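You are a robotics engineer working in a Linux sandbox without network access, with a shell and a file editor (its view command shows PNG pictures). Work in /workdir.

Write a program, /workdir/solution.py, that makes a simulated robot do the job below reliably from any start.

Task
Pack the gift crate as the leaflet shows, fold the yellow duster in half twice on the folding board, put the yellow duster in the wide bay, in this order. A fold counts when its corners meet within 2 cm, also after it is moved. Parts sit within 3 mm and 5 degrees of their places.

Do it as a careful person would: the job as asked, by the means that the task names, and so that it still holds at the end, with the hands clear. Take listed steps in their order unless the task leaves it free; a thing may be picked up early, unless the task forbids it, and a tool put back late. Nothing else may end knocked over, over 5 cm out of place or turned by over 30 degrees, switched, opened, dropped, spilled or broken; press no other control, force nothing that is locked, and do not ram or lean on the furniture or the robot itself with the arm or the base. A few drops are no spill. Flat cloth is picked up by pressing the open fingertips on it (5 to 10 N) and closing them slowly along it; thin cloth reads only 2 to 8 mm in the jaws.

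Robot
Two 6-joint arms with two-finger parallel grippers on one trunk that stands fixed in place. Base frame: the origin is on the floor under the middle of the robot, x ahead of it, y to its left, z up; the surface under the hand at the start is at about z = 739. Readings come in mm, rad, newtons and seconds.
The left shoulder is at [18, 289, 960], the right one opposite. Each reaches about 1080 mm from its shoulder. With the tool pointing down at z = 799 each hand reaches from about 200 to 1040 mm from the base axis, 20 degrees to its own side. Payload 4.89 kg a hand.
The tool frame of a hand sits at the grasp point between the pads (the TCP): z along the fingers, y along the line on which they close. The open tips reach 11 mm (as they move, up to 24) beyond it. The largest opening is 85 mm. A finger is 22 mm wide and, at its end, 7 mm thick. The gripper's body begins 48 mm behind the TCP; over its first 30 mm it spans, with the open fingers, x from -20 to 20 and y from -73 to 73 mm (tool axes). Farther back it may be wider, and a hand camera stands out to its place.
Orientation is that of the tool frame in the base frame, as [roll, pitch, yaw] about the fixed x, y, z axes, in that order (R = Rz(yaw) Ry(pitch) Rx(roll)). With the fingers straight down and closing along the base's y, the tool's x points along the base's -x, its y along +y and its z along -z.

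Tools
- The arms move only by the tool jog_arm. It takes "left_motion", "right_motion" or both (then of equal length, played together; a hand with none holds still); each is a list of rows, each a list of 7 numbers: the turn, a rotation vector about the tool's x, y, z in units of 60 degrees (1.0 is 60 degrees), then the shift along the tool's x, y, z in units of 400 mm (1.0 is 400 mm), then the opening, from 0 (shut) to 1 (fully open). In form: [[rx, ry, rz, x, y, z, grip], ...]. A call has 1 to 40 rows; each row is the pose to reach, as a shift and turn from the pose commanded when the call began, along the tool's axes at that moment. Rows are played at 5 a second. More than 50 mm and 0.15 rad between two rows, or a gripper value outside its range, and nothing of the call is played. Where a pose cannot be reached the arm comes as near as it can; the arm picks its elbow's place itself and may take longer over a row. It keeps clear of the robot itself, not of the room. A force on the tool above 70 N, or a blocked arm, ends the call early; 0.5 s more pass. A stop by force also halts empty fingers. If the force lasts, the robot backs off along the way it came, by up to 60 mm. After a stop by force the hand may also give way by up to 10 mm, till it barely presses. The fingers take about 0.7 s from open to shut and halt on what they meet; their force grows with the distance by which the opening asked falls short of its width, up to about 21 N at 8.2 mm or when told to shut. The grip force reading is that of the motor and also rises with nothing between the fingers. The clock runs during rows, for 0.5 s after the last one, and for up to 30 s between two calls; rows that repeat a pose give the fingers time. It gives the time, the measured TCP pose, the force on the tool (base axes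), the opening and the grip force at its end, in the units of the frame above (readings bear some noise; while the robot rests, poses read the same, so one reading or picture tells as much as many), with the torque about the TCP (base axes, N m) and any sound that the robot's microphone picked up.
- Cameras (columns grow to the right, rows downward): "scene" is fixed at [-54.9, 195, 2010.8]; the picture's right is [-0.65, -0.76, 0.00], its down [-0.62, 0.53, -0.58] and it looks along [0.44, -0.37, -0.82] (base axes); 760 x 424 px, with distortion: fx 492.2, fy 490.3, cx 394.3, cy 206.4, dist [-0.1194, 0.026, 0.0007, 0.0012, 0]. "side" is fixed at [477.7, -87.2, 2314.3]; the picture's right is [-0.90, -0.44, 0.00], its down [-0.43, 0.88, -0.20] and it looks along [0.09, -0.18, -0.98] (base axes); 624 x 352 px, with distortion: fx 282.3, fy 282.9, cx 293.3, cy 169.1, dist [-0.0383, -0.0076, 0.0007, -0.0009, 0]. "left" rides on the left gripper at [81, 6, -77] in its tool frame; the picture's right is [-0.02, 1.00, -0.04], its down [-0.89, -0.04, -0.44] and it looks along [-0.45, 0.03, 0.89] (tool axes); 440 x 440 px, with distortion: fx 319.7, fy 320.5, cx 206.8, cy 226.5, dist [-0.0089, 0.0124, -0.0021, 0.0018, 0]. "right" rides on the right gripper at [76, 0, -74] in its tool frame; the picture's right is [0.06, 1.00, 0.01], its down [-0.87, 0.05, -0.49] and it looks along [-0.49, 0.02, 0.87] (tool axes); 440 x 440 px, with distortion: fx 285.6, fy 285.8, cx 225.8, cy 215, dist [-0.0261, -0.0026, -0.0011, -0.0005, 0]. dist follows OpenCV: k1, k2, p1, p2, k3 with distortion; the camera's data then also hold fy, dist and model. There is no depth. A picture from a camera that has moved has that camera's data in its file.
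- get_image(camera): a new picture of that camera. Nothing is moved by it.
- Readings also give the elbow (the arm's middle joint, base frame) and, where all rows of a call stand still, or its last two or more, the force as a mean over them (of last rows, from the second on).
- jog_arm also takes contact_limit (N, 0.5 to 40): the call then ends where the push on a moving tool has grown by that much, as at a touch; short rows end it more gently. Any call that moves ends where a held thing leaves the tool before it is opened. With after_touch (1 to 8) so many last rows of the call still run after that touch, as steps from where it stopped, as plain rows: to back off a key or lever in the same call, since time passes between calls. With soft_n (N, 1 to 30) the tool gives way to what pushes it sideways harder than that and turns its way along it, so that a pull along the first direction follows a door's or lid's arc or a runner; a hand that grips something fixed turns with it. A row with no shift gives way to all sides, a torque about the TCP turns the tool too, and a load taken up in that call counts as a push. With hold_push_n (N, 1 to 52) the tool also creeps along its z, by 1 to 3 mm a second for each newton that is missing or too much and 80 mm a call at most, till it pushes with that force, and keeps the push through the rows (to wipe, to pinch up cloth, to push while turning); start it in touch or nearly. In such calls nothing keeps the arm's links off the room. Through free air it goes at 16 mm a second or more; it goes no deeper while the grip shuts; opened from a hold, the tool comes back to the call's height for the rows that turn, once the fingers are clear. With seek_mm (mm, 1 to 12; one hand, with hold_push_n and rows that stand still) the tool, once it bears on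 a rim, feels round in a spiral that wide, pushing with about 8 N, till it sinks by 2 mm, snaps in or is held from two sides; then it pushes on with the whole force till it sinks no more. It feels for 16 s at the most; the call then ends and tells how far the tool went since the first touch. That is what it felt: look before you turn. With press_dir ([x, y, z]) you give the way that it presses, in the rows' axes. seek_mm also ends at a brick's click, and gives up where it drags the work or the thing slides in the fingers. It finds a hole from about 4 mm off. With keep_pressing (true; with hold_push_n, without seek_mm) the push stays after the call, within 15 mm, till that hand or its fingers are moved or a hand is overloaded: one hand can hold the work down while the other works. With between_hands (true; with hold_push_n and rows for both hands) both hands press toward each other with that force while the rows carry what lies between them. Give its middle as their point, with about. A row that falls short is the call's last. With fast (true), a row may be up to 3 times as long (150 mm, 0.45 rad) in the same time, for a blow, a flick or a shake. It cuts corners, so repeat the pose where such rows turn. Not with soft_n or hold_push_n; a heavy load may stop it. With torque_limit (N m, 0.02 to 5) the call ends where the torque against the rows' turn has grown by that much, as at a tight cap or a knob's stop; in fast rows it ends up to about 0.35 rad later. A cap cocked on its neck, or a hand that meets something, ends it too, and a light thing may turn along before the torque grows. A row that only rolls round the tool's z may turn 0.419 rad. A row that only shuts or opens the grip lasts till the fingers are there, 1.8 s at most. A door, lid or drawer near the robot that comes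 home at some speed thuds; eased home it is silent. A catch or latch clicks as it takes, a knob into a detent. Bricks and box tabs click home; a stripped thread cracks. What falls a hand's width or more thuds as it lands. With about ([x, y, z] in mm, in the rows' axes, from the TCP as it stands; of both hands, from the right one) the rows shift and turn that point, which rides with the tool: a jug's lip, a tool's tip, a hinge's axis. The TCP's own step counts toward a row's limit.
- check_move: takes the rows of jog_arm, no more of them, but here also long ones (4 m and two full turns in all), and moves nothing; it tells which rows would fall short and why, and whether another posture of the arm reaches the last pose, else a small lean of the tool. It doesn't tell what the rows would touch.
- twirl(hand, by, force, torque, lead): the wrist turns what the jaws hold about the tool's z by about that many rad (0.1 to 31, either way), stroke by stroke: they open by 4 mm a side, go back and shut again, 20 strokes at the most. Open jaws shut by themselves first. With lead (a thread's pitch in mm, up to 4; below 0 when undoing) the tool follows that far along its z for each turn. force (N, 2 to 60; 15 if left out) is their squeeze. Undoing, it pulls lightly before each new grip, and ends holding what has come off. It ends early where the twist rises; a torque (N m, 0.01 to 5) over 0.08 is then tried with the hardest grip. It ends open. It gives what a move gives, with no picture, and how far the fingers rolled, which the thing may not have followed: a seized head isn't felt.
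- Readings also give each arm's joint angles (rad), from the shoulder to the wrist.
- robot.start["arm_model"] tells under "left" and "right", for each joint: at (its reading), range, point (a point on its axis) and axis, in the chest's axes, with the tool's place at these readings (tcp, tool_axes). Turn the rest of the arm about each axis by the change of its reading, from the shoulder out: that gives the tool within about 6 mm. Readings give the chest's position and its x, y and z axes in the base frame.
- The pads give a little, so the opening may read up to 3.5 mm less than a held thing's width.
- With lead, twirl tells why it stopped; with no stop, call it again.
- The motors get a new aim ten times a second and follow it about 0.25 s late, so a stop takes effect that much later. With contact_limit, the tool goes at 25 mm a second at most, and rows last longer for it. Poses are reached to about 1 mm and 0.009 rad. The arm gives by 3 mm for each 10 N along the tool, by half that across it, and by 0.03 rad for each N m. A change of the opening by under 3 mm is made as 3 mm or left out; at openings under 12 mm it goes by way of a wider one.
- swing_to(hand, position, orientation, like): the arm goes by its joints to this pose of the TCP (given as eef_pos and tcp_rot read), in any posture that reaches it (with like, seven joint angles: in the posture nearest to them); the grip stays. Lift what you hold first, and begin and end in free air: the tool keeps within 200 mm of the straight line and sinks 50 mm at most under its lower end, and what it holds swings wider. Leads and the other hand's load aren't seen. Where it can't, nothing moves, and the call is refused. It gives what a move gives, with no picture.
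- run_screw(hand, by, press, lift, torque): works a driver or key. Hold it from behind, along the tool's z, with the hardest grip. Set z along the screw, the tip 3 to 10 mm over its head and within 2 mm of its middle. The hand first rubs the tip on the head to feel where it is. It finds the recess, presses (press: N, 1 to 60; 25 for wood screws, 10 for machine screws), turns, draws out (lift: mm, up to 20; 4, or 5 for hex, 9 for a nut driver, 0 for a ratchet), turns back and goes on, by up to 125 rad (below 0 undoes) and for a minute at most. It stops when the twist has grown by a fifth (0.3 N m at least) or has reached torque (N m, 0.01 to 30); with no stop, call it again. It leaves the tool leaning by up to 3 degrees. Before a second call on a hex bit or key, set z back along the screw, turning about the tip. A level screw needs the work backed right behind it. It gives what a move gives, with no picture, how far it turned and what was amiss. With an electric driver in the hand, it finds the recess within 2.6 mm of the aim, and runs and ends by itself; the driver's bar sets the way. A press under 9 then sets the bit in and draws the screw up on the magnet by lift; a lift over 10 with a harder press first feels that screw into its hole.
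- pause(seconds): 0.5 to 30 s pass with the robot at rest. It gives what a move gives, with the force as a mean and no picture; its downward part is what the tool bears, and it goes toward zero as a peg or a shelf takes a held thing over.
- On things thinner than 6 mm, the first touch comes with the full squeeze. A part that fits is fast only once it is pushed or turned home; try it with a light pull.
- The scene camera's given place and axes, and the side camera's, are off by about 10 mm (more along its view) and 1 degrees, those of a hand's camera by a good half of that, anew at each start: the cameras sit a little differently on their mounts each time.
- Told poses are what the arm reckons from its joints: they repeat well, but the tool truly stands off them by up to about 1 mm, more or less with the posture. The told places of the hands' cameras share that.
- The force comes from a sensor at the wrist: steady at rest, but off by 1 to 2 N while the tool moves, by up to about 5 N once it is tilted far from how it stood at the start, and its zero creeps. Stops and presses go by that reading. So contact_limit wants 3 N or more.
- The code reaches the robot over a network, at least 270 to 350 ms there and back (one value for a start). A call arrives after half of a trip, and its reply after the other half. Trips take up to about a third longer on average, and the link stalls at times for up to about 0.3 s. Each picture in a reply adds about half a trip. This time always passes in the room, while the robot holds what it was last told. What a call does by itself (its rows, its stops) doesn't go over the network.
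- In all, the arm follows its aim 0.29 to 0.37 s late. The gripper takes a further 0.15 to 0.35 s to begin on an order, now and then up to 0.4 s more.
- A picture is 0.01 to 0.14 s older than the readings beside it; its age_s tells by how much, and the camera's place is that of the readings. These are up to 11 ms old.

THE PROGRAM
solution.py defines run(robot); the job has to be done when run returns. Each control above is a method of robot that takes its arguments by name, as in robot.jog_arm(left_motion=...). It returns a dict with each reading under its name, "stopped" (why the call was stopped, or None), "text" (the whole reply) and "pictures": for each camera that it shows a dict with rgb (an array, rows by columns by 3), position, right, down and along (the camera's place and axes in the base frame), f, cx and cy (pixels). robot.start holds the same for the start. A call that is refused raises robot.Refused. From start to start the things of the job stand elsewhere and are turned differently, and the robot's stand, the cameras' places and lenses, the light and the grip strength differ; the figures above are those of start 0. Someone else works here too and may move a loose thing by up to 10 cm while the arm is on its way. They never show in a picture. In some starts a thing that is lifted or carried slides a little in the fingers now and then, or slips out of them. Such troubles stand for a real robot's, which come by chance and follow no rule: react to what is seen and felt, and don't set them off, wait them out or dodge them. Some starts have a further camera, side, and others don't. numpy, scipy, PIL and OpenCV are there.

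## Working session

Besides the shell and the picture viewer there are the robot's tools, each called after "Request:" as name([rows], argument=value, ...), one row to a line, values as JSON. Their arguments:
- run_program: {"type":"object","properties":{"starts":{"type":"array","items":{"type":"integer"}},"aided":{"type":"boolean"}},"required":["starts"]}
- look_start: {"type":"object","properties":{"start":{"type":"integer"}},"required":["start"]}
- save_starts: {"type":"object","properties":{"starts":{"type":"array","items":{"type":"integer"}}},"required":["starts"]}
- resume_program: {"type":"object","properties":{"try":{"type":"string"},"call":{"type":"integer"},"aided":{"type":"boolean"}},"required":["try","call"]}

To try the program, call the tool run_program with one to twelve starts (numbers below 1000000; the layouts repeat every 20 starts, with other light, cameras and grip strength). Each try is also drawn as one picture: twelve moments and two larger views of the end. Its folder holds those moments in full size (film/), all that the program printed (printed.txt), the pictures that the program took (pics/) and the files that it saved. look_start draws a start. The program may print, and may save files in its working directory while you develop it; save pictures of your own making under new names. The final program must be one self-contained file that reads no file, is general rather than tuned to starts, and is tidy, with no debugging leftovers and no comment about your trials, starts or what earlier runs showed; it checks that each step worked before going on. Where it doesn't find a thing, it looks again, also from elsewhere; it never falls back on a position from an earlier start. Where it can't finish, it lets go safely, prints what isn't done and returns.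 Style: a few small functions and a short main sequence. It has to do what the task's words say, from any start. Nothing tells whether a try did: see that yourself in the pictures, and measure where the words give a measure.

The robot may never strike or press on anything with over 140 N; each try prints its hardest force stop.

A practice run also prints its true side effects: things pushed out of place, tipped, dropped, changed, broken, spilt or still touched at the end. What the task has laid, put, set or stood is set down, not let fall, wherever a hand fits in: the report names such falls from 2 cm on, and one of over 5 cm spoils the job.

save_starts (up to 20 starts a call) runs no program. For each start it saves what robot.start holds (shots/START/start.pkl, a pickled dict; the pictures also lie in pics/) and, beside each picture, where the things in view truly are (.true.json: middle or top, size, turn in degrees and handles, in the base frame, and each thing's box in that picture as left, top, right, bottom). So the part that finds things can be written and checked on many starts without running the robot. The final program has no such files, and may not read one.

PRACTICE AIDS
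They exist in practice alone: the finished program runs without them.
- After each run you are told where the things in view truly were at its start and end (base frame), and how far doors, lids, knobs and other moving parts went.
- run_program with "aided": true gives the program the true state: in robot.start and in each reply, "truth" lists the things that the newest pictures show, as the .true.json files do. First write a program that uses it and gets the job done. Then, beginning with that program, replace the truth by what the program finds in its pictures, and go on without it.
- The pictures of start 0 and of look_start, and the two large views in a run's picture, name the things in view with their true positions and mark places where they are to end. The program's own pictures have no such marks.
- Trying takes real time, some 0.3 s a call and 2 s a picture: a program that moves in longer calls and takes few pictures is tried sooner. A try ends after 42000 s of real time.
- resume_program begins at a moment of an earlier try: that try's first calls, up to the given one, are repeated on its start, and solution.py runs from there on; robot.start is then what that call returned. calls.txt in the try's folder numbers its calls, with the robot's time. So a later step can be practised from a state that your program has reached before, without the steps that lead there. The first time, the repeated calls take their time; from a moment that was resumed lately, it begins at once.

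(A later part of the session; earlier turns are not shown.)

```bash
cd /workdir && ls && wc -l src/*.py debug.py ex9.py && cat src/h_cloth.py ex9.py
```

```text
base.py
cal
debug.py
dev.py
ex1.py
ex2.py
ex3.py
ex4.py
ex5.py
ex6.py
ex7.py
ex8.py
ex9.py
last.sh
mont.py
old_h_cloth.py
pics
runs
shots
solution.py
src
start0
summ.py
t_cal.py
t_cloth.py
t_m.py
t_quick.py
t_snap.py
tools.py
v
  318 src/a_core.py
   52 src/b_calib.py
  109 src/c_vision.py
  109 src/e_bench.py
   70 src/g_clothsee.py
  181 src/h_cloth.py
   55 debug.py
   10 ex9.py
  904 total


# ---------------------------------------------------------------- spreading and folding the duster

DUSTER = 250.0
SPREAD = rectangle(DUSTER / 2, DUSTER / 2, 0)[:, :2] + [-15, 0]  # where its corners go, in table axes
FAR_LEFT, NEAR_LEFT, NEAR_RIGHT, FAR_RIGHT = range(4)
BITE = 38.0
PINCH_PITCH = 22  # an upright hand chatters when it presses close to its own shoulder


def see_duster(bench):
    bench.park(bench.right)
    return Cloth(bench.view(bench.left, [0, 0, 0], 400, 0, 0), bench.table, [bench.crate.bulk()])


def fingertips(bench, arm, place, height, yaw, roll=0.0, pitch=PINCH_PITCH):
    """The pose with the shut fingertips this high over a place on the board; angles in degrees, in table axes."""
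    pitch = -arm.side * pitch
    pose = bench.table @ tool([*place, BOARD_TOP + height], yaw * DEG, pitch * DEG)
    pose = Pose(pose.p, turn(bench.table.R @ heading(yaw * DEG) * roll * DEG) @ pose.R)
    return pose + -pose.R @ [np.clip(pitch / 2, -8, 8), 0, tip_reach(0)]


def press(grips, push):
    """Set the fingertips down and load them to about this many newtons."""
    move({arm: [pose + 8 * UP] * 3 for arm, pose in grips.items()}, step=20)
    free = {arm: arm.force[2] for arm in grips}
    goals = {arm: pose + UP * (tip_reach(arm.opening) - tip_reach(0) + 1 - 0.25 * push) for arm, pose in grips.items()}
    for _ in range(6):
        move({arm: [pose] * 3 for arm, pose in goals.items()}, step=5)
        lack = {arm: push - (arm.force[2] - free[arm]) for arm in grips}
        if max(map(abs, lack.values())) < 1.5 + 0.12 * push:
            break
        goals = {arm: arm.pose + -UP * np.clip(0.33 * lack[arm], -4, 5) for arm in grips}


def slide_fingers(arms, opening):
    """Open or shut the fingers slowly, with their tips staying at one height."""
    start = next(iter(arms)).opening
    widths = np.linspace(start, opening, 1 + int(np.ceil(abs(opening - start) / 8)))[1:]
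    play({arm: [arm.pose @ Pose([0, 0, tip_reach(start) - tip_reach(w)]) for w in widths] for arm in arms}, widths)


def pinch(grips, push):
    """Press the open fingertips on the cloth and shut them along it. Tells whether each hand got some."""
    press(grips, push)
    slide_fingers(grips, 0)
    move({arm: [arm.pose + UP * (10 + 0.33 * push)] for arm in grips}, step=8)
    return all(arm.width > 0.4 for arm in grips)


def let_go(arms, opening=BITE + 4):
    move({arm: [arm.pose] for arm in arms}, opening)
    move({arm: [arm.pose + 50 * UP] for arm in arms}, step=25)


def within_reach(arm, pose, axis=None):
    """The pose, leant about its fingertips toward the arm's shoulder as far as is needed to get there."""
    tip = pose([0, 0, tip_reach(0)])
    axis = unit(np.cross(tip - arm.base, UP)) if axis is None else axis
    for angle in np.arange(0, 56) * DEG:
        lean = turn(axis * angle)
        leant = Pose(tip + lean @ (pose.p - tip), lean @ pose.R)
        if arm.reaches(leant):
            return leant
    raise Failed(f"the duster lies out of the {arm.name} hand's reach")


def take(bench, places, yaw, push, bite=BITE, pitch=PINCH_PITCH):
    """Pinch the duster with one hand or both."""
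    grips = {arm: fingertips(bench, arm, place, 0, yaw, 0, pitch) for arm, place in places.items()}
    grips = {arm: within_reach(arm, pose + 40 * UP, -pose.R[:, 1]) + -40 * UP for arm, pose in grips.items()}
    for arm, pose in grips.items():
        way = bench.route(arm, arm.pose, pose + 40 * UP, 115 if bench.parked(arm) else 30)
        if way is None or arm.move(*way, opening=bite, step=BRISK + 0.01):
            raise Failed(f"the {arm.name} hand does not get to the duster")
    held = pinch(grips, push)
    note("take", push, [(*p.round().astype(int).tolist(), a.width) for a, p in places.items()])
    return held


def carry(bench, offsets, *stages, step=20, **options):
    """Move the hands as one through stages of place, height, yaw and more; offsets are theirs from that place."""
    def pose(arm, place, height, yaw, *more):
        place = place + turn(UP * yaw * DEG)[:2, :2] @ offsets[arm]
        return within_reach(arm, fingertips(bench, arm, place, height, yaw, *more))

    return move({arm: [pose(arm, *stage) for stage in stages] for arm in offsets}, step=step, **options)


def pull_corner(bench, cloth, which, effort):
    """Drag a corner of the heap out to its place."""
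    arm, tip = bench.left, cloth.corners[which]
    yaw = min((-35, -18, 0, 18), key=lambda yaw: np.linalg.norm(cloth.foothold(tip, yaw, BITE) - tip) + 0.1 * abs(yaw))
    place, out = cloth.foothold(tip, yaw, BITE), unit(SPREAD[which] - SPREAD.mean(0))
    goal = SPREAD[which] - max(np.linalg.norm(place - tip), 32) * out
    if take(bench, {arm: place}, yaw, 10 + 6 * effort):
        carry(bench, {arm: [0, 0]}, (place, 45, yaw), (goal - 25 * out, 40, yaw), (goal, 3, yaw), step=25)
    let_go([arm])


def abreast(bench, half):
    return {arm: [0, arm.side * half] for arm in bench.arms}


def hang_out(bench, cloth, effort):
    """Lift the duster by its near corners and draw them apart. Returns the hands' offsets and the edge's length."""
    ends, bite = cloth.corners[[NEAR_LEFT, NEAR_RIGHT]], BITE + 6 * effort
    yaw = np.clip(bearing(ends[0] - ends[1]) / DEG - 90, -20, 20)
    left, right = (cloth.foothold(end, yaw, bite, 9 + 3 * effort) for end in ends)
    middle, half = (left + right) / 2, np.linalg.norm(left - right) / 2
    if half < 58 or not take(bench, {bench.left: left, bench.right: right}, yaw, 12 + 7 * effort, bite):
        return None, 0
    half = max(half - bite / 2, 54)
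    carry(bench, abreast(bench, half), (middle, 60, yaw), ([-60, 0], 160, 0), ([-60, 0], 290, 0), step=30)
    carry(bench, abreast(bench, DUSTER / 2), ([-60, 0], 290, 0), step=4, contact_limit=3)
    span = np.linalg.norm(bench.left.pose([-8, 0, 24]) - bench.right.pose([8, 0, 24]))
    note("stretch", round(span), "grips", round(np.linalg.norm(left - right)), "ends", round(np.linalg.norm(ends[0] - ends[1])), bite, corners().round().astype(int).tolist())
    return abreast(bench, span / 2 - 3), span + np.linalg.norm(ends[0] - ends[1]) - np.linalg.norm(left - right)


def is_flat(cloth):
    quad = cloth.quad()
    lengths = sides(quad)
    note("flat?", cloth.area, lengths.round(), np.linalg.norm(quad - cloth.corners, axis=1).round(), true("duster")[0]["lies_open"])
    return lengths.min() > max(0.92 * lengths.max(), 232) and np.linalg.norm(quad - cloth.corners, axis=1).max() < 22


def spread(bench):
    cloth, waiting, effort, turned = see_duster(bench), [FAR_LEFT, FAR_RIGHT, NEAR_LEFT, NEAR_RIGHT], 0, False
    for _ in range(7):
        for which in waiting:
            if np.linalg.norm(cloth.corners[which] - SPREAD[which]) > 60 and sides(cloth.corners)[NEAR_LEFT] < 215:
                pull_corner(bench, cloth, which, effort)
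                cloth = see_duster(bench)
        hands, edge = hang_out(bench, cloth, effort)
        if hands and (turned or edge > 236):
            carry(bench, hands, ([135, 0], 262, 0), ([70, 0], 215, 0), ([-80, 0], 60, 0), ([-140, 0], 3, 0))
            turned = False
        elif hands:
            carry(bench, hands, ([-210, 0], 262, 0), ([-150, 0], 220, 0), ([-20, 0], 100, 0), ([5, 0], 30, 0))
            turned = True
        effort = 0 if hands else min(effort + 1, 2)
        let_go([arm for arm in bench.arms if arm.opening == 0])
        cloth, waiting = see_duster(bench), [NEAR_LEFT, NEAR_RIGHT]
        if is_flat(cloth):
            return cloth
    raise Failed("the duster does not come to lie flat")


def midline(quad, shift, inset):
    """Places at the far and the near end of the line that halves the cloth, and that line's yaw."""
    far, near = quad[[FAR_LEFT, FAR_RIGHT]].mean(0), quad[[NEAR_LEFT, NEAR_RIGHT]].mean(0)
    along = unit(far - near)
    aside = shift * np.array([-along[1], along[0]])
    return far - inset * along + aside, near + inset * along + aside, bearing(along) / DEG


def first_fold(bench, cloth, push, roll):
    far, near, yaw = midline(cloth.quad(), 0, 13)
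    middle, half = (far + near) / 2, np.linalg.norm(far - near) / 2
    if take(bench, {bench.left: far, bench.right: near}, yaw, push):
        hands = {arm: [arm.side * half, 0] for arm in bench.arms}
        carry(bench, hands, (middle, 150, yaw), ([110, 0], 150, 90, 0, 0), ([110, 0], 150, 90, 0, 0))
        note("hang1", corners().round().astype(int).tolist())
        carry(bench, hands, ([100, 0], 122, 90, 0, 0), ([10, 0], 85, 90, -roll, 0), ([-80, 0], 40, 90, -roll, 0), ([-145, 0], 5, 90, -roll, 0), step=15)
    let_go(bench.arms, 16)


def second_fold(bench, cloth, push, roll, two):
    far, near, yaw = midline(cloth.quad(), 0, 12)
    middle, half = (far + near) / 2, max(np.linalg.norm(far - near) / 2, 46)
    hands = {arm: [arm.side * half, 0] for arm in bench.arms} if two else {bench.left: [6, 0]}
    places = {arm: middle + heading(yaw * DEG)[:2] * offset[0] for arm, offset in hands.items()}
    pitch = 30 if two else 22
    if take(bench, places, yaw, push, 46, pitch):
        carry(bench, hands, (middle, 165, yaw, 0, pitch), ([-75, 120], 165, 0, 0, pitch), ([-75, 120], 165, 0, 0, pitch))
        note("hang2", corners().round().astype(int).tolist())
        carry(bench, hands, ([-75, 110], 125, 0, 0, pitch), ([-75, 20], 85, 0, roll, pitch), ([-75, -60], 42, 0, roll, pitch), ([-75, -115], 8, 0, roll, pitch), step=15)
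    let_go(hands, 20)

def run(robot):
    b=quick(robot); L,R=b.arms; s=STATE['s']
    for rnd in range(2):
        cloth=spread(b); k=s+rnd; roll=(0,25)[k//2%2]
        first_fold(b,cloth,18,roll); cloth=see_duster(b); note('FOLD1',roll,*gaps())
        second_fold(b,cloth,27,roll,k%2); cloth=see_duster(b); note('FOLD2',k%2,roll,*gaps())
        if rnd==1: break
        p=cloth.foothold(cloth.corners[FAR_LEFT],0,BITE)
        take(b,{L:p},0,4); carry(b,{L:[0,0]},(p,150,0),([-150,-60],380,0),([-100,-40],300,0),([60,30],60,0),([70,35],20,0),step=30); let_go([L])
```

```bash
cd /workdir && cat src/a_core.py src/e_bench.py
```

```text
"""Pack the gift crate by its leaflet, fold the yellow duster twice and lay it in the wide bay.

Lengths are in mm and angles in rad, in the robot's base frame unless a name says otherwise.
"""
import itertools

import cv2
import numpy as np
from scipy import ndimage
from scipy.optimize import least_squares
from scipy.spatial.transform import Rotation

UP = np.array([0.0, 0.0, 1.0])
DEG = np.pi / 180
FULL_OPENING = 85.0
SLOW, BRISK = 45.0, 80.0  # mm a row


class Failed(Exception):
    """A step could not be done."""


# ---------------------------------------------------------------- geometry

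def unit(v):
    return v / np.maximum(np.linalg.norm(v, axis=-1, keepdims=True), 1e-9)


def wrap(angle, period=2 * np.pi):
    return (angle + period / 2) % period - period / 2


def heading(angle):
    return np.array([np.cos(angle), np.sin(angle), 0.0])


def bearing(v):
    return np.arctan2(v[1], v[0])


def turn(vector):
    return cv2.Rodrigues(np.asarray(vector, float))[0]


def turn_vector(matrix):
    return Rotation.from_matrix(matrix).as_rotvec()


class Pose:
    """A frame: calling it takes points from its own axes into its parent's."""

    def __init__(self, p, R=None):
        self.p = np.array(p, float)
        self.R = np.eye(3) if R is None else R

    def __call__(self, points):
        return np.asarray(points, float) @ self.R.T + self.p

    def __matmul__(self, other):
        return Pose(self(other.p), self.R @ other.R)

    def __add__(self, shift):
        return Pose(self.p + shift, self.R)

    def local(self, points):
        return (np.asarray(points, float) - self.p) @ self.R

    def inverse(self):
        return Pose(-self.p @ self.R, self.R.T)

    @property
    def yaw(self):
        return bearing(self.R[:, 0])


def level(p, yaw=0.0):
    """An upright frame."""
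    return Pose(p, turn(UP * yaw))


def tool(p, yaw=0.0, pitch=0.0):
    """Fingers down with the camera behind them as seen along yaw; pitch tips them forward."""
    return Pose(p, turn(UP * yaw) @ turn([0, -pitch, 0]) @ np.diag([-1.0, 1.0, -1.0]))


def tip_reach(opening):
    """How far the fingertips stand beyond the TCP."""
    return np.interp(opening, [0, 17, 34, 51, 68, 85], [23.8, 23.8, 22.7, 20.4, 16.4, 10.5])


def lattice(xs, ys, zs):
    return np.array(list(itertools.product(xs, ys, zs)), float)


def sheet(xs, ys, z=0.0):
    """A level grid of points, indexed by x and then y."""
    return np.stack(np.meshgrid(xs, ys, [z], indexing="ij"), -1)[:, :, 0].astype(float)


def finger_blocks(opening):
    """The corners of convex blocks that make up the two fingers, in tool axes."""
    inner, tip = opening / 2, tip_reach(opening)
    levels = [(11, inner, inner + 7, tip), (11, inner, inner + 10, tip - 20), (11, inner, inner + 14, tip - 37),
              (19, inner, inner + 30, tip - 45), (20, 0, max(inner + 30, 62), -80)]
    return [np.vstack([lattice([-x, x], [side * y0, side * y1], [z]) for x, y0, y1, z in pair])
            for side in (1, -1) for pair in zip(levels, levels[1:])]


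PALM = lattice([-32, 32], [-40, 40], [-80, -66])
CAMERA_AND_PLUG = np.vstack([lattice([60, 85, 112], [-25, 0, 25], [-105, -68]), lattice([-58], [-20, 20], [-72])])


def hand_points(opening):
    """Points all over the outside of the hand, in tool axes."""
    blocks = finger_blocks(opening)
    return np.vstack(blocks + [(block[:4] + block[4:]) / 2 for block in blocks] + [PALM, CAMERA_AND_PLUG])


class Box:
    """An obstacle between two corners, given in a frame."""

    def __init__(self, frame, low, high):
        self.frame, self.low, self.high = frame, np.array(low, float), np.array(high, float)

    def distance(self, points):
        q = self.frame.local(points)
        outside = np.maximum(self.low - q, q - self.high)
        return np.linalg.norm(np.maximum(outside, 0), axis=-1) + np.minimum(outside.max(-1), 0)

    def hides(self, points, eye):
        q = self.frame.local(points)
        ray = self.frame.local(eye) - q + 1e-9
        a, b = (self.low + 0.3 - q) / ray, (self.high - 0.3 - q) / ray
        return np.maximum(np.minimum(a, b).max(-1), 0) < np.minimum(np.maximum(a, b).min(-1), 1)


# ---------------------------------------------------------------- cameras

class Picture:
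    """A picture and its camera. The owner's mount_error corrects the camera's told place."""

    def __init__(self, data, owner=None):
        self.rgb = np.ascontiguousarray(data["rgb"], np.uint8)
        u, _, vt = np.linalg.svd(np.array([data["right"], data["down"], data["along"]], float).T)
        self.told = Pose(data["position"], u @ vt)
        self.owner = owner
        self.focal = np.array([data["f"], data.get("fy", data["f"])], float)
        self.centre = np.array([data["cx"], data["cy"]], float)
        self.dist = np.array(data.get("dist", np.zeros(5)), float)
        self.tone = np.log(cv2.GaussianBlur(self.rgb.astype(np.float32), (0, 0), 0.6) + 12)
        self.clear = np.pad(np.ones(np.subtract(self.rgb.shape[:2], 6), np.float32), 3)
        for block in finger_blocks(owner.width) + [PALM] if owner else []:
            self.hide(owner.pose(block), margin=9)

    @property
    def pose(self):
        return self.told @ self.owner.mount_error if self.owner else self.told

    def pixels(self, points):
        q = self.pose.local(points)
        depth = np.maximum(q[..., 2], 1e-3)
        x, y = np.clip(q[..., 0] / depth, -1.4, 1.4), np.clip(q[..., 1] / depth, -1.4, 1.4)
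        k1, k2, p1, p2, k3 = self.dist
        r = x * x + y * y
        gain = 1 + r * (k1 + r * (k2 + r * k3))
        bent = [x * gain + 2 * p1 * x * y + p2 * (r + 2 * x * x),
                y * gain + 2 * p2 * x * y + p1 * (r + 2 * y * y)]
        return np.stack(bent, -1) * self.focal + self.centre

    def hide(self, corners, margin=3):
        """Leave out the part of the picture that a convex body covers."""
        hull = cv2.convexHull(self.pixels(corners).round().astype(np.int32))
        cv2.fillConvexPoly(self.clear, hull, 0)
        cv2.polylines(self.clear, [hull], True, 0, 2 * margin)

    def sights(self, pixels):
        """Lines of sight through pixels, in the camera's axes."""
        bent = (np.asarray(pixels, float).reshape(-1, 1, 2) - self.centre) / self.focal
        flat = cv2.undistortPoints(bent, np.eye(3), self.dist).reshape(-1, 2)
        return unit(np.column_stack([flat, np.ones(len(flat))]))

    def on_level(self, pixels, z):
        pose = self.pose
        rays = self.sights(pixels) @ pose.R.T
        return pose.p + rays * (z - pose.p[2]) / np.minimum(rays[:, 2:], -1e-3)

    def at(self, pixels):
        """Log colours at a grid of pixels, and which of them are in clear view."""
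        pixels = pixels.astype(np.float32)
        return (cv2.remap(self.tone, pixels, None, cv2.INTER_LINEAR, borderMode=cv2.BORDER_REPLICATE),
                cv2.remap(self.clear, pixels, None, cv2.INTER_NEAREST) > 0)

    def sample(self, points):
        return self.at(self.pixels(points))


# ---------------------------------------------------------------- arms

class Arm:
    UPPER, FORE, SIDESTEP, WRIST, HAND = 426.0, 392.0, 134.0, 100.0, 242.0

    def __init__(self, robot, name):
        self.robot, self.name = robot, name
        self.side = 1 if name == "left" else -1
        start = robot.start
        self.base = np.add(start["chest position"], start["arm_model"][name]["point"][0])
        self.rest = tool(self.base + [300, self.side * 60, 100])
        self.read(start)
        self.opening = min(self.width, FULL_OPENING)
        self.mount_error = Pose(np.zeros(3))
        self.grey = np.zeros(3)
        self.mount = self.pose.inverse() @ Picture(start["pictures"][name]).told

    def read(self, reply):
        key = self.name + "_"
        self.pose = Pose(reply[key + "eef_pos"], Rotation.from_euler("xyz", reply[key + "tcp_rot"]).as_matrix())
        self.width = reply[key + "width"]
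        self.force = np.array(reply[key + "wrist_force"], float)
        self.reply = reply

    def look(self):
        return Picture(self.robot.get_image(camera=self.name)["pictures"][self.name], self)

    def posture(self, pose):
        """For a tool pose: the corners of the arm from the elbow on, its stretch and the hand's roll."""
        wrist = pose([0, 0, -self.HAND])
        out = wrist - self.base
        swing = bearing(out) + self.side * np.arcsin(min(1.0, self.SIDESTEP / np.hypot(*out[:2])))
        left = heading(swing + np.pi / 2)
        ahead = unit(np.cross(pose.R[:, 2], left))
        knuckle = wrist - self.WRIST * ahead
        end = knuckle + self.side * self.SIDESTEP * left
        stretch = np.linalg.norm(end - self.base)
        along = (stretch ** 2 + self.UPPER ** 2 - self.FORE ** 2) / (2 * stretch)
        line = (end - self.base) / stretch
        elbow = self.base + along * line + np.sqrt(max(self.UPPER ** 2 - along ** 2, 0)) * np.cross(line, left)
        roll = np.arctan2(-ahead @ pose.R[:, 1], -ahead @ pose.R[:, 0])
        corners = [elbow, end, end + self.side * 15 * left, knuckle, knuckle - 15 * ahead, wrist,
                   pose([0, 0, -self.HAND - 15]), pose([0, 0, -115])]
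        return np.array(corners), stretch, roll

    def reaches(self, pose, slack=0):
        _, stretch, roll = self.posture(pose)
        return 170 < stretch < 800 + 8 * slack and abs(roll) < 2.92 + 0.08 * slack

    def spheres(self, pose):
        """Centres of spheres of 45 mm radius that cover the arm from the elbow to the gripper's body."""
        corners = self.posture(pose)[0]
        return np.concatenate([np.linspace(a, b, 2 + int(np.linalg.norm(b - a) / 35))
                               for a, b in zip(corners, corners[1:])])

    def coordinates(self, pose):
        """Place, lean and yaw, with the yaw counted the way the wrist can roll."""
        axis = np.cross(-UP, pose.R[:, 2])
        lean = unit(axis) * np.arctan2(np.linalg.norm(axis), -pose.R[2, 2])
        yaw = bearing(-(turn(-lean) @ pose.R)[:, 0])
        near = bearing(pose.p - self.base) + self.posture(pose)[2]
        return np.r_[pose.p, lean[:2], near + wrap(yaw - near)]

    def steps(self, start, goal, step):
        """How many rows the way takes, at so many mm a row."""
        way = self.coordinates(goal) - self.coordinates(start)
        swing = 0.13 if step <= SLOW else 0.3
        return max(1, int(np.ceil(max(np.linalg.norm(way[:3]) / step, np.linalg.norm(way[3:]) / swing))))

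    def line(self, start, goal, count):
        way = np.linspace(self.coordinates(start), self.coordinates(goal), count + 1)[1:]
        return [Pose(c[:3], turn([c[3], c[4], 0]) @ tool(c[:3], c[5]).R) for c in way]

    def rows(self, poses, openings):
        steps = [self.pose.inverse() @ pose for pose in poses]
        return [[*map(float, turn_vector(s.R) / (60 * DEG)), *map(float, s.p / 400), float(w / FULL_OPENING)]
                for s, w in zip(steps, openings)]

    def play(self, poses, opening=None, **options):
        return play({self: poses}, opening, **options)

    def move(self, *goals, **options):
        return move({self: goals}, **options)

    def viewpoint(self, target, distance, yaw, slant):
        """The tool pose that shows the target clear of the fingers, seen at a slant from the vertical."""
        sight = self.mount.R @ unit(np.array([0, -0.18, 1]))
        pose = tool(target, yaw, slant - np.arctan2(-sight[0], sight[2]))
        return pose + -pose.R @ (self.mount.p + distance * sight)


def play(paths, opening=None, **options):
    """Run one arm or both through their poses. Returns why they stopped early, or None."""
    total, done = len(next(iter(paths.values()))), 0
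    openings = {arm: np.broadcast_to(arm.opening if opening is None else opening, total) for arm in paths}
    while done < total:
        end = done + 1
        while end < min(total, done + 40) and all(np.trace(arm.pose.R.T @ paths[arm][end].R) > -0.6 for arm in paths):
            end += 1
        rows = {arm.name + "_motion": arm.rows(paths[arm][done:end], openings[arm][done:end]) for arm in paths}
        reply = next(iter(paths)).robot.jog_arm(**rows, **options)
        for arm, poses in paths.items():
            arm.read(reply)
            arm.opening = openings[arm][end - 1]
        if reply["stopped"]:
            return reply["stopped"]
        if any(np.linalg.norm(arm.pose.p - poses[end - 1].p) > 12 for arm, poses in paths.items()):
            return "the arm fell short"
        done = end
    return None


def move(goals, opening=None, step=SLOW, **options):
    """Move one arm or both, in step, along straight lines through their goals."""
    paths = {arm: [arm.pose] for arm in goals}
    for stage in zip(*goals.values()):
        count = max(arm.steps(paths[arm][-1], goal, step) for arm, goal in zip(goals, stage))
        for arm, goal in zip(goals, stage):
            paths[arm] += arm.line(paths[arm][-1], goal, count)
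    if step > SLOW:
        options["fast"] = True
    return play({arm: poses[1:] for arm, poses in paths.items()}, opening, **options)


# ---------------------------------------------------------------- getting about

CRATE_AREA, RACK_AREA, GOODS_AREA = [30, -285, 25], [104, -509, 35], [-90, -530, 35]  # where to look, in table axes


class Bench:
    """The two arms, and what is known about the table and the things on it."""

    def __init__(self, robot):
        self.robot = robot
        self.arms = self.left, self.right = Arm(robot, "left"), Arm(robot, "right")
        self.table = self.crate = None
        self.parts = []

    def other(self, arm):
        return self.right if arm is self.left else self.left

    def furniture(self):
        """The shelf beside the table, the wall behind it and the room that the leaflet may take."""
        return [Box(self.table, [65, -1500, -700], [600, -688, 1200]),
                Box(self.table, [490, -1500, -700], [900, 1500, 1200]),
                Box(self.table @ Pose([215, -285, 0], turn([0, 0.62, 0])), [0, -260, 0], [200, 260, 345])]

    def room(self, arm, pose):
        """How far the arm stays from the furniture."""
        spheres, hand = arm.spheres(pose), pose(hand_points(60))
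        return min(min(box.distance(spheres).min() - 45, box.distance(hand).min() + 15) for box in self.furniture())

    def aloft(self, pose, height):
        """The pose, raised if need be till all of the hand is this high over the table."""
        return pose + UP * max(0, self.table.p[2] + height - pose(hand_points(0))[:, 2].min())

    def route(self, arm, start, goal, height):
        """Stops on a way over the things on the table that keeps off the furniture, or None."""
        up, over = (within_reach(arm, self.aloft(pose, height)) for pose in (start, goal))
        front = self.table([-130, -330, height + 70])
        for detour in ([], [Pose(front, up.R)], [Pose(front, over.R)], [Pose(front, up.R), Pose(front, over.R)]):
            stops = [start, up, *detour, over, goal]
            poses = [pose for a, b in zip(stops, stops[1:]) for pose in arm.line(a, b, arm.steps(a, b, BRISK))]
            least = min(20, self.room(arm, start) - 2)
            if all(arm.reaches(pose, slack=1) and self.room(arm, pose) > least for pose in poses):
                return poses
        return None

    def travel(self, arm, goal, opening=None, height=115, step=BRISK):
        """Go to a pose in free air; the other arm makes way. Returns why the arm stopped early, or None."""
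        poses = self.route(arm, arm.pose, goal, height)
        if poses is None:
            raise Failed(f"the {arm.name} arm has no free way")
        if self.crowded(arm, poses):
            self.park(self.other(arm))
        return arm.move(*poses, opening=opening, step=step + 0.01 * (step > SLOW))

    def crowded(self, arm, poses):
        other = self.other(arm)
        theirs = np.vstack([other.spheres(other.pose), other.pose.p])
        ours = np.vstack([np.vstack([arm.spheres(pose), pose.p]) for pose in poses])
        return np.linalg.norm(ours[:, None] - theirs, axis=-1).min() < 200 and not self.parked(other)

    def parked(self, arm):
        return np.linalg.norm(arm.pose.p - arm.rest.p) < 20

    def park(self, arm):
        if not self.parked(arm):
            arm.move(*(self.route(arm, arm.pose, arm.rest, 130) or [self.aloft(arm.pose, 130)]), step=BRISK + 0.01)

    def view(self, arm, target, distance, yaw, slant):
        """A picture of a place given in table axes, from near the direction asked for, or None."""
        for more in (0, 8, 16, 24):
            pose = arm.viewpoint(self.table(target), distance, self.table.yaw + yaw * DEG, (slant + more) * DEG)
            pose = self.aloft(pose, 105)
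            if arm.reaches(pose) and self.room(arm, pose) > 35 and self.route(arm, arm.pose, pose, 105):
                self.travel(arm, pose, FULL_OPENING, 105)
                return arm.look()
        return None

    def views(self, arm, target, directions):
        pictures = [self.view(arm, target, *direction) for direction in directions]
        return [picture for picture in pictures if picture]


def find_table(bench):
    """Place the table by its folding board, seen from above; look further round if it isn't under the left hand."""
    arm, rough_z = bench.left, 740
    pictures = [Picture(bench.robot.start["pictures"]["left"], arm)]
    places = [[550, 300, rough_z], [550, 500, rough_z], [650, 150, rough_z], [450, 350, rough_z]]
    for place in places:
        table, clearness = spot_board(pictures, rough_z)
        poses = [arm.viewpoint(table.p if clearness > 0.3 else place, 420, 0, slant * DEG) for slant in (0, 10, 20, 30)]
        pose = next(filter(arm.reaches, poses), poses[-1])
        if bench.crowded(arm, [pose]):
            bench.right.move(bench.right.pose + [350 - bench.right.pose.p[0], 0, 0])
        arm.move(pose, step=BRISK)
        pictures.append(arm.look())
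        table, clearness = spot_board(pictures[-1:], rough_z)
        if clearness > 0.55:
            bench.table = fit_board(pictures, table)[0]
            return pictures
    raise Failed("the folding board is not to be seen")


def circle_crate(bench, arm):
    """Pictures of the crate's part of the table from all round."""
    ahead = (bearing(bench.table(CRATE_AREA) - arm.base) - bench.table.yaw) / DEG
    return bench.views(arm, CRATE_AREA, [(330, ahead - 100, 10), (300, ahead - 60, 38), (400, ahead - 20, 5),
                                         (330, ahead + 20, 40), (280, ahead + 60, 30), (330, ahead + 100, 10),
                                         (380, 0, 0)])
```

```bash
cd /workdir && cat src/b_calib.py src/c_vision.py src/g_clothsee.py debug.py
```

```text
# ---------------------------------------------------------------- hand-eye calibration

def features(picture):
    grey = cv2.cvtColor(picture.rgb, cv2.COLOR_RGB2GRAY)
    grey = np.uint8(255 * (grey / 255) ** 0.7)
    sift = cv2.SIFT_create(1500, 3, 0.008, 8, 1.6, True)
    points, marks = sift.detectAndCompute(grey, None)
    return picture.sights([p.pt for p in points]), np.sqrt(marks / marks.sum(1, keepdims=True))


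def ray_gap(origin_a, ray_a, origin_b, ray_b):
    """How far two rays pass each other, and how far along each of them."""
    normal = np.cross(ray_a, ray_b)
    square = np.maximum((normal ** 2).sum(-1), 1e-9)
    between = origin_b - origin_a
    return ((between * normal).sum(-1) / np.sqrt(square),
            (np.cross(between, ray_b) * normal).sum(-1) / square,
            (np.cross(between, ray_a) * normal).sum(-1) / square)


def matched_sights(a, b, found):
    (sights_a, marks_a), (sights_b, marks_b) = found[a], found[b]
    alike = marks_a @ marks_b.T
    i = np.arange(len(alike))
    j = alike.argmax(1)
    second = np.partition(alike, -2, axis=1)[:, -2]
    gap, far_a, far_b = ray_gap(a.pose.p, sights_a @ a.pose.R.T, b.pose.p, sights_b[j] @ b.pose.R.T)
    good = (alike.argmax(0)[j] == i) & (1 - alike[i, j] < 0.75 * (1 - second)) & (np.abs(gap) < 25)
    good &= (np.minimum(far_a, far_b) > 160) & (np.maximum(far_a, far_b) < 800)
    return sights_a[good], sights_b[j[good]], np.hypot(far_a, far_b)[good]


def calibrate(arms, pictures):
    """Correct the cameras' mounts so that lines of sight to the same features meet."""
    found = {picture: features(picture) for picture in pictures}
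    pairs = [(a, b, *matched_sights(a, b, found)) for a, b in itertools.combinations(pictures, 2)
             if np.linalg.norm(a.told.p - b.told.p) > 60]
    pairs = [pair for pair in pairs if len(pair[2]) >= 8]

    def gaps(x):
        for arm, error in zip(arms, x.reshape(-1, 6)):
            arm.mount_error = Pose(error[:3], turn(error[3:] / 500))
        poses = {picture: picture.pose for picture in pictures}
        return np.concatenate([ray_gap(poses[a].p, sa @ poses[a].R.T, poses[b].p, sb @ poses[b].R.T)[0] * 400 / far
                               for a, b, sa, sb, far in pairs] + [x / 10])

    x = np.zeros(6 * len(arms))
    for spread in (5, 2, 0.7):
        x = least_squares(gaps, x, loss="cauchy", f_scale=spread, max_nfev=25).x
    return np.abs(gaps(x))


# ---------------------------------------------------------------- edges

def chroma(tone):
    """Red and blue against green."""
    return tone[..., ::2] - tone[..., 1:2]


def pieces(corners, length=12.0, closed=False):
    """A polyline as short segments."""
    corners = np.array(list(corners) + list(corners[:1] if closed else []), float)
    cuts = [np.linspace(a, b, 1 + max(1, round(np.linalg.norm(b - a) / length))) for a, b in zip(corners, corners[1:])]
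    return np.concatenate([np.stack([cut[:-1], cut[1:]], 1) for cut in cuts])


def rectangle(half_x, half_y, z):
    return np.array([[half_x, half_y, z], [-half_x, half_y, z], [-half_x, -half_y, z], [half_x, -half_y, z]], float)


def nearest_edges(picture, segments, reach):
    """Per segment: the edge point seen beside it, the image normal, its strength, and whether it is in view."""
    ends = picture.pixels(segments)
    middle, along = ends.mean(1), ends[:, 1] - ends[:, 0]
    normal = unit(along[:, ::-1] * [1, -1])
    across = np.arange(-reach - 1, reach + 1.25, 0.5)
    grid = (middle[:, None, None] + np.linspace(-0.35, 0.35, 5)[:, None, None] * along[:, None, None]
            + across[:, None] * normal[:, None, None])
    tone, clear = picture.at(grid.reshape(len(ends), -1, 2))
    profile = np.exp(tone).reshape(len(ends), 5, -1, 3).mean(1)
    slope = np.linalg.norm((profile[:, 2:] - profile[:, :-2]) / profile.mean(1, keepdims=True), axis=-1)
    before, here, after = slope[:, :-2], slope[:, 1:-1], slope[:, 2:]
    peaks = here * (here >= before) * (here > after)
    best = np.arange(len(ends)), (np.sqrt(peaks) * np.exp(-0.7 * (across[2:-2] / reach) ** 2)).argmax(1)
    shift = across[2:-2][best[1]] + 0.25 * np.clip((after - before) / (2 * here - before - after + 1e-9), -1, 1)[best]
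    return middle + shift[:, None] * normal, normal, peaks[best], clear.all(1)


def fit_edges(pictures, edges, x, spread, reaches=(5, 3, 2), solids=()):
    """Adjust x till the segments edges(x, eye) lie on the pictures' edges.

    Returns x and the share of the visible segments that found an edge.
    """
    guess = x = np.array(x, float)
    eyes = [picture.pose.p for picture in pictures]
    for reach in reaches:
        found = []
        for picture, eye in zip(pictures, eyes):
            segments = edges(x, eye)
            point, normal, strength, seen = nearest_edges(picture, segments, reach)
            for solid in solids:
                seen &= ~solid.hides(segments.mean(1), eye)
            found.append((picture, eye, seen, point[seen], normal[seen], strength[seen]))
        weight = np.clip((np.concatenate([f[-1] for f in found]) - 0.02) / 0.06, 0, 1)

        def misses(x):
            return np.concatenate([((picture.pixels(edges(x, eye)[seen]).mean(1) - point) * normal).sum(1)
                                   for picture, eye, seen, point, normal, _ in found])

        for _ in range(3):
            miss = misses(x)
            slopes = np.column_stack([(misses(x + step) - miss) * 100 for step in np.diag(spread) / 100])
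            trust = weight / (1 + (miss / (0.3 * reach)) ** 2)
            x = x - spread * np.linalg.solve(slopes.T * trust @ slopes + np.eye(len(x)),
                                             slopes.T @ (trust * miss) + (x - guess) / spread)
    return x, (weight * (np.abs(misses(x)) < 1)).sum() / max(len(weight), 8)


# ---------------------------------------------------------------- the table

BOARD_HALF, BOARD_TOP = 160.0, 5.0


def spot_board(pictures, z):
    """The table's frame under the middle of the green folding board, roughly, and how clearly it shows."""
    best = (0.0, None)
    for yaw in np.arange(-30, 31, 2) * DEG:
        frame = level([550, 250, z + BOARD_TOP], yaw)
        points = frame(sheet(np.arange(-480, 480, 4), np.arange(-680, 680, 4)))
        score = np.zeros((4,) + points.shape[:2])
        for picture in pictures:
            tone, clear = picture.sample(points)
            green = np.where(clear, -chroma(tone)[..., 0], np.nan)
            for k, (axis, sign) in enumerate(itertools.product((0, 1), (1, -1))):
                step = np.roll(green, 38 * sign, axis) - np.roll(green, 42 * sign, axis)
                step = ndimage.uniform_filter1d(np.clip(np.nan_to_num(step) / 0.15, -1, 1), 80, 1 - axis)
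                score[k] = np.maximum(score[k], step)
        cell = np.unravel_index(score.mean(0).argmax(), score.shape[1:])
        if score.mean(0)[cell] > best[0]:
            best = score.mean(0)[cell], level(points[cell] - BOARD_TOP * UP, yaw)
    return best[1], best[0]


def fit_board(pictures, table):
    outline = pieces(rectangle(BOARD_HALF, BOARD_HALF, BOARD_TOP), 16, closed=True)
    outward = np.cross(unit(outline[:, 1] - outline[:, 0]), UP)

    def edges(x, eye):
        facing = outward @ table.local(eye) > BOARD_HALF
        return level(x[:3], x[3])(outline - BOARD_TOP * UP * facing[:, None, None])

    x, share = fit_edges(pictures, edges, [*table.p, table.yaw], [10, 10, 10, 0.05], (8, 5, 3, 2))
    return level(x[:3], x[3]), share


def table_grey(pictures, table):
    """The colour of the bare table beside the board, as these pictures show it."""
    points = table(sheet(np.arange(170, 200, 4), np.arange(-400, 150, 4)))
    return np.median(np.vstack([tone[clear] for tone, clear in (p.sample(points) for p in pictures)]), axis=0)


# ---------------------------------------------------------------- seeing the duster

class Cloth:
    """The duster's outline from above, in table axes, with its four likeliest corners."""

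    def __init__(self, picture, table, hidden=()):
        points = sheet(np.arange(-260, 260), np.arange(-260, 300), BOARD_TOP + 3)
        tone, clear = picture.sample(table(points))
        red, blue = np.moveaxis(chroma(cv2.GaussianBlur(tone, (0, 0), 1) - picture.owner.grey), -1, 0)
        yellow = clear & (red > 0.02) & (blue < -0.25)
        for box in hidden:
            yellow &= ~box.hides(table(points), picture.pose.p)
        labels, count = ndimage.label(ndimage.binary_opening(yellow, iterations=2))
        on_board = np.abs(points[..., :2]).max(-1) < BOARD_HALF
        sizes = ndimage.sum(on_board, labels, np.arange(1, count + 1))
        if not count or sizes.max() < 3000:
            raise Failed("the duster is not to be seen on the folding board")
        self.mask = ndimage.binary_fill_holes(labels == 1 + sizes.argmax())
        trace = max(cv2.findContours(np.uint8(self.mask), cv2.RETR_EXTERNAL, cv2.CHAIN_APPROX_NONE)[0], key=len)
        trace = ndimage.gaussian_filter1d(points[trace[:, 0, 1], trace[:, 0, 0], :2], 2, axis=0, mode="wrap")
        run = np.r_[0, np.cumsum(np.linalg.norm(np.diff(trace, axis=0), axis=1))]
        self.outline = np.column_stack([np.interp(np.arange(run[-1]), run, c) for c in trace.T])
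        self.area = self.mask.sum()
        self.middle = points[self.mask, :2].mean(0)
        square = rectangle(1, 1, 0)[:, :2]
        self.tips = max((np.roll(self.corner_indices(), k) for k in range(4)), key=lambda i: (self.outline[i] * square).sum())
        self.corners = self.outline[self.tips]
        self.points, self.depth = points[..., :2], ndimage.distance_transform_edt(self.mask)

    def foothold(self, target, yaw, bite, margin=9):
        """The place nearest to the target where both open fingertips stand well on the cloth."""
        finger = np.round(heading((yaw + 90) * DEG)[:2] * bite / 2).astype(int)
        depth = np.minimum(np.roll(self.depth, finger, (0, 1)), np.roll(self.depth, -finger, (0, 1)))
        places = self.points[np.minimum(depth, self.depth) >= margin]
        return places[np.linalg.norm(places - target, axis=1).argmin()]

    def quad(self):
        """The corners of the four straight lines that fit its sides best."""
        lines = []
        for a, b in zip(self.tips, np.roll(self.tips, -1)):
            side = np.roll(self.outline, -a, 0)[:(b - a) % len(self.outline)]
            dx, dy, x, y = cv2.fitLine(np.float32(side[len(side) // 10:-len(side) // 10]), cv2.DIST_HUBER, 0, 0.01, 0.01).ravel()
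            lines.append([-dy, dx, dy * x - dx * y])
        meets = np.cross(np.roll(lines, 1, 0), lines)
        return meets[:, :2] / (meets[:, 2:] + 1e-9)

    def corner_indices(self):
        """The four tips of the outline that are sharpest and span the most, anticlockwise."""
        bend = 0
        for span in (15, 30):
            back = self.outline - np.roll(self.outline, span, 0)
            ahead = np.roll(self.outline, -span, 0) - self.outline
            bend = bend + np.arctan2(cross(back, ahead), (back * ahead).sum(1)) / 2
        tips = np.flatnonzero(bend == ndimage.maximum_filter1d(bend, 41, mode="wrap"))

        def merit(four):
            q = self.outline[list(four)]
            return cross(q[2] - q[0], q[3] - q[1]) / 2 / self.area + 0.5 * np.minimum(bend[list(four)], 1.4).sum()

        return list(max(itertools.combinations(tips, 4), key=merit))


def cross(a, b):
    return a[..., 0] * b[..., 1] - a[..., 1] * b[..., 0]


def sides(quad):
    return np.linalg.norm(np.roll(quad, -1, 0) - quad, axis=1)

# ---- development hooks
import json as _json, sys as _sys
np.set_printoptions(precision=2,suppress=True,linewidth=200)
LOG={'looks':[],'notes':[]}; STATE={}
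def note(*a):
    b=STATE.get('bench'); t=max(x.reply['t'] for x in b.arms) if b else 0
    open('notes.txt','a').write(f'{t:.0f} '+' '.join(str(x) for x in a).replace('array','').replace('np.float64','')+'\n')
def _look(self):
    r=self.robot.get_image(camera=self.name); f=_sys._getframe(1); names=[]
    while f and len(names)<5: names.append(f.f_code.co_name); f=f.f_back
    b=STATE.get('bench')
    LOG['looks'].append({'arm':self.name,'width':self.width,'by':names,'tag':STATE.get('tag'),'truth':r.get('truth'),'t':self.reply['t'],
        'err':[self.mount_error.p.tolist(),self.mount_error.R.tolist()],'grey':list(map(float,self.grey)),'mount':[self.mount.p.tolist(),self.mount.R.tolist()],
        'table':[*b.table.p,b.table.yaw] if b and b.table else None})
    _json.dump(LOG,open('log.json','w'))
    return Picture(r['pictures'][self.name],self)
Arm.look=_look
_init=Bench.__init__
def _i(self,robot): _init(self,robot); STATE['bench']=self
Bench.__init__=_i
_play=play
def play(paths,opening=None,**o):
    s=_play(paths,opening,**o)
    for a,p in paths.items():
        e=a.pose.p-p[-1].p
        if (s and 'changed by' not in s) or (not s and np.linalg.norm(e)>7 and 'hold_push_n' not in o): note('!!',a.name,s,e,_sys._getframe(2).f_code.co_name,_sys._getframe(3).f_code.co_name)
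    t=next(iter(paths)).reply['text']
    for l in t.split('\n'):
        if 'sound' in l or 'heard' in l or (s=='the arm fell short' and not l.startswith(('left_','right_','chest','t:','stops'))): note('>>',l[:260])
    return s
def true(name):
    for l in LOG['looks'][::-1]:
        T=[t for t in l['truth'] or [] if name in t['name']]
        if T: return T
def quick(robot):
    import pickle
    d=robot.get_image(camera='left')['pictures']['left']; q=pickle.load(open('/workdir/cal/quick.pkl','rb'))[round(d['f'],1),round(d['cx'],1)]
    class Rb:
        start=pickle.load(open(f'/workdir/shots/{q["s"]}/start.pkl','rb'))
        def __getattr__(s,n): return getattr(robot,n)
    b=Bench(Rb()); r=robot.pause(seconds=.5); b.table=level(q['table'][:3],q['table'][3]); STATE['s']=q['s']; STATE['T']=q['T']
    for a in b.arms: a.read(r); a.opening=min(a.width,85); a.mount_error=Pose(*q['err'][a.name]); a.grey=q['grey'][a.name]
    c=[t for t in q['T'] if 'crate' in t['name']][0]; s=c['size'][0]/176; F=level([*c['centre'][:2],b.table.p[2]],(c['yaw']+90)*DEG)
    class C:
        bulk=lambda _:Box(F,[-158*s,-95*s,0],[158*s,95*s,50*s]); bay=lambda _:F@Pose([-56*s,0,5.5*s])
    b.crate=C(); return b
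def corners():
    b=STATE['bench']; T=[t for t in max((a.reply for a in b.arms),key=lambda r:r['t']).get('truth') or [] if 'duster' in t['name']] or true('duster')
    return b.table.local(T[0]['own_corners'])
def snap(*arms):
    for a in arms: a.look()
    note('snap',corners().round().astype(int).tolist(),[a.width for a in arms])
def gaps():
    c=corners(); return [int(np.linalg.norm(c[i]-c[j])) for i,j in((0,1),(2,3),(1,2),(3,0),(0,2),(1,3))],c.round().astype(int).tolist()
```

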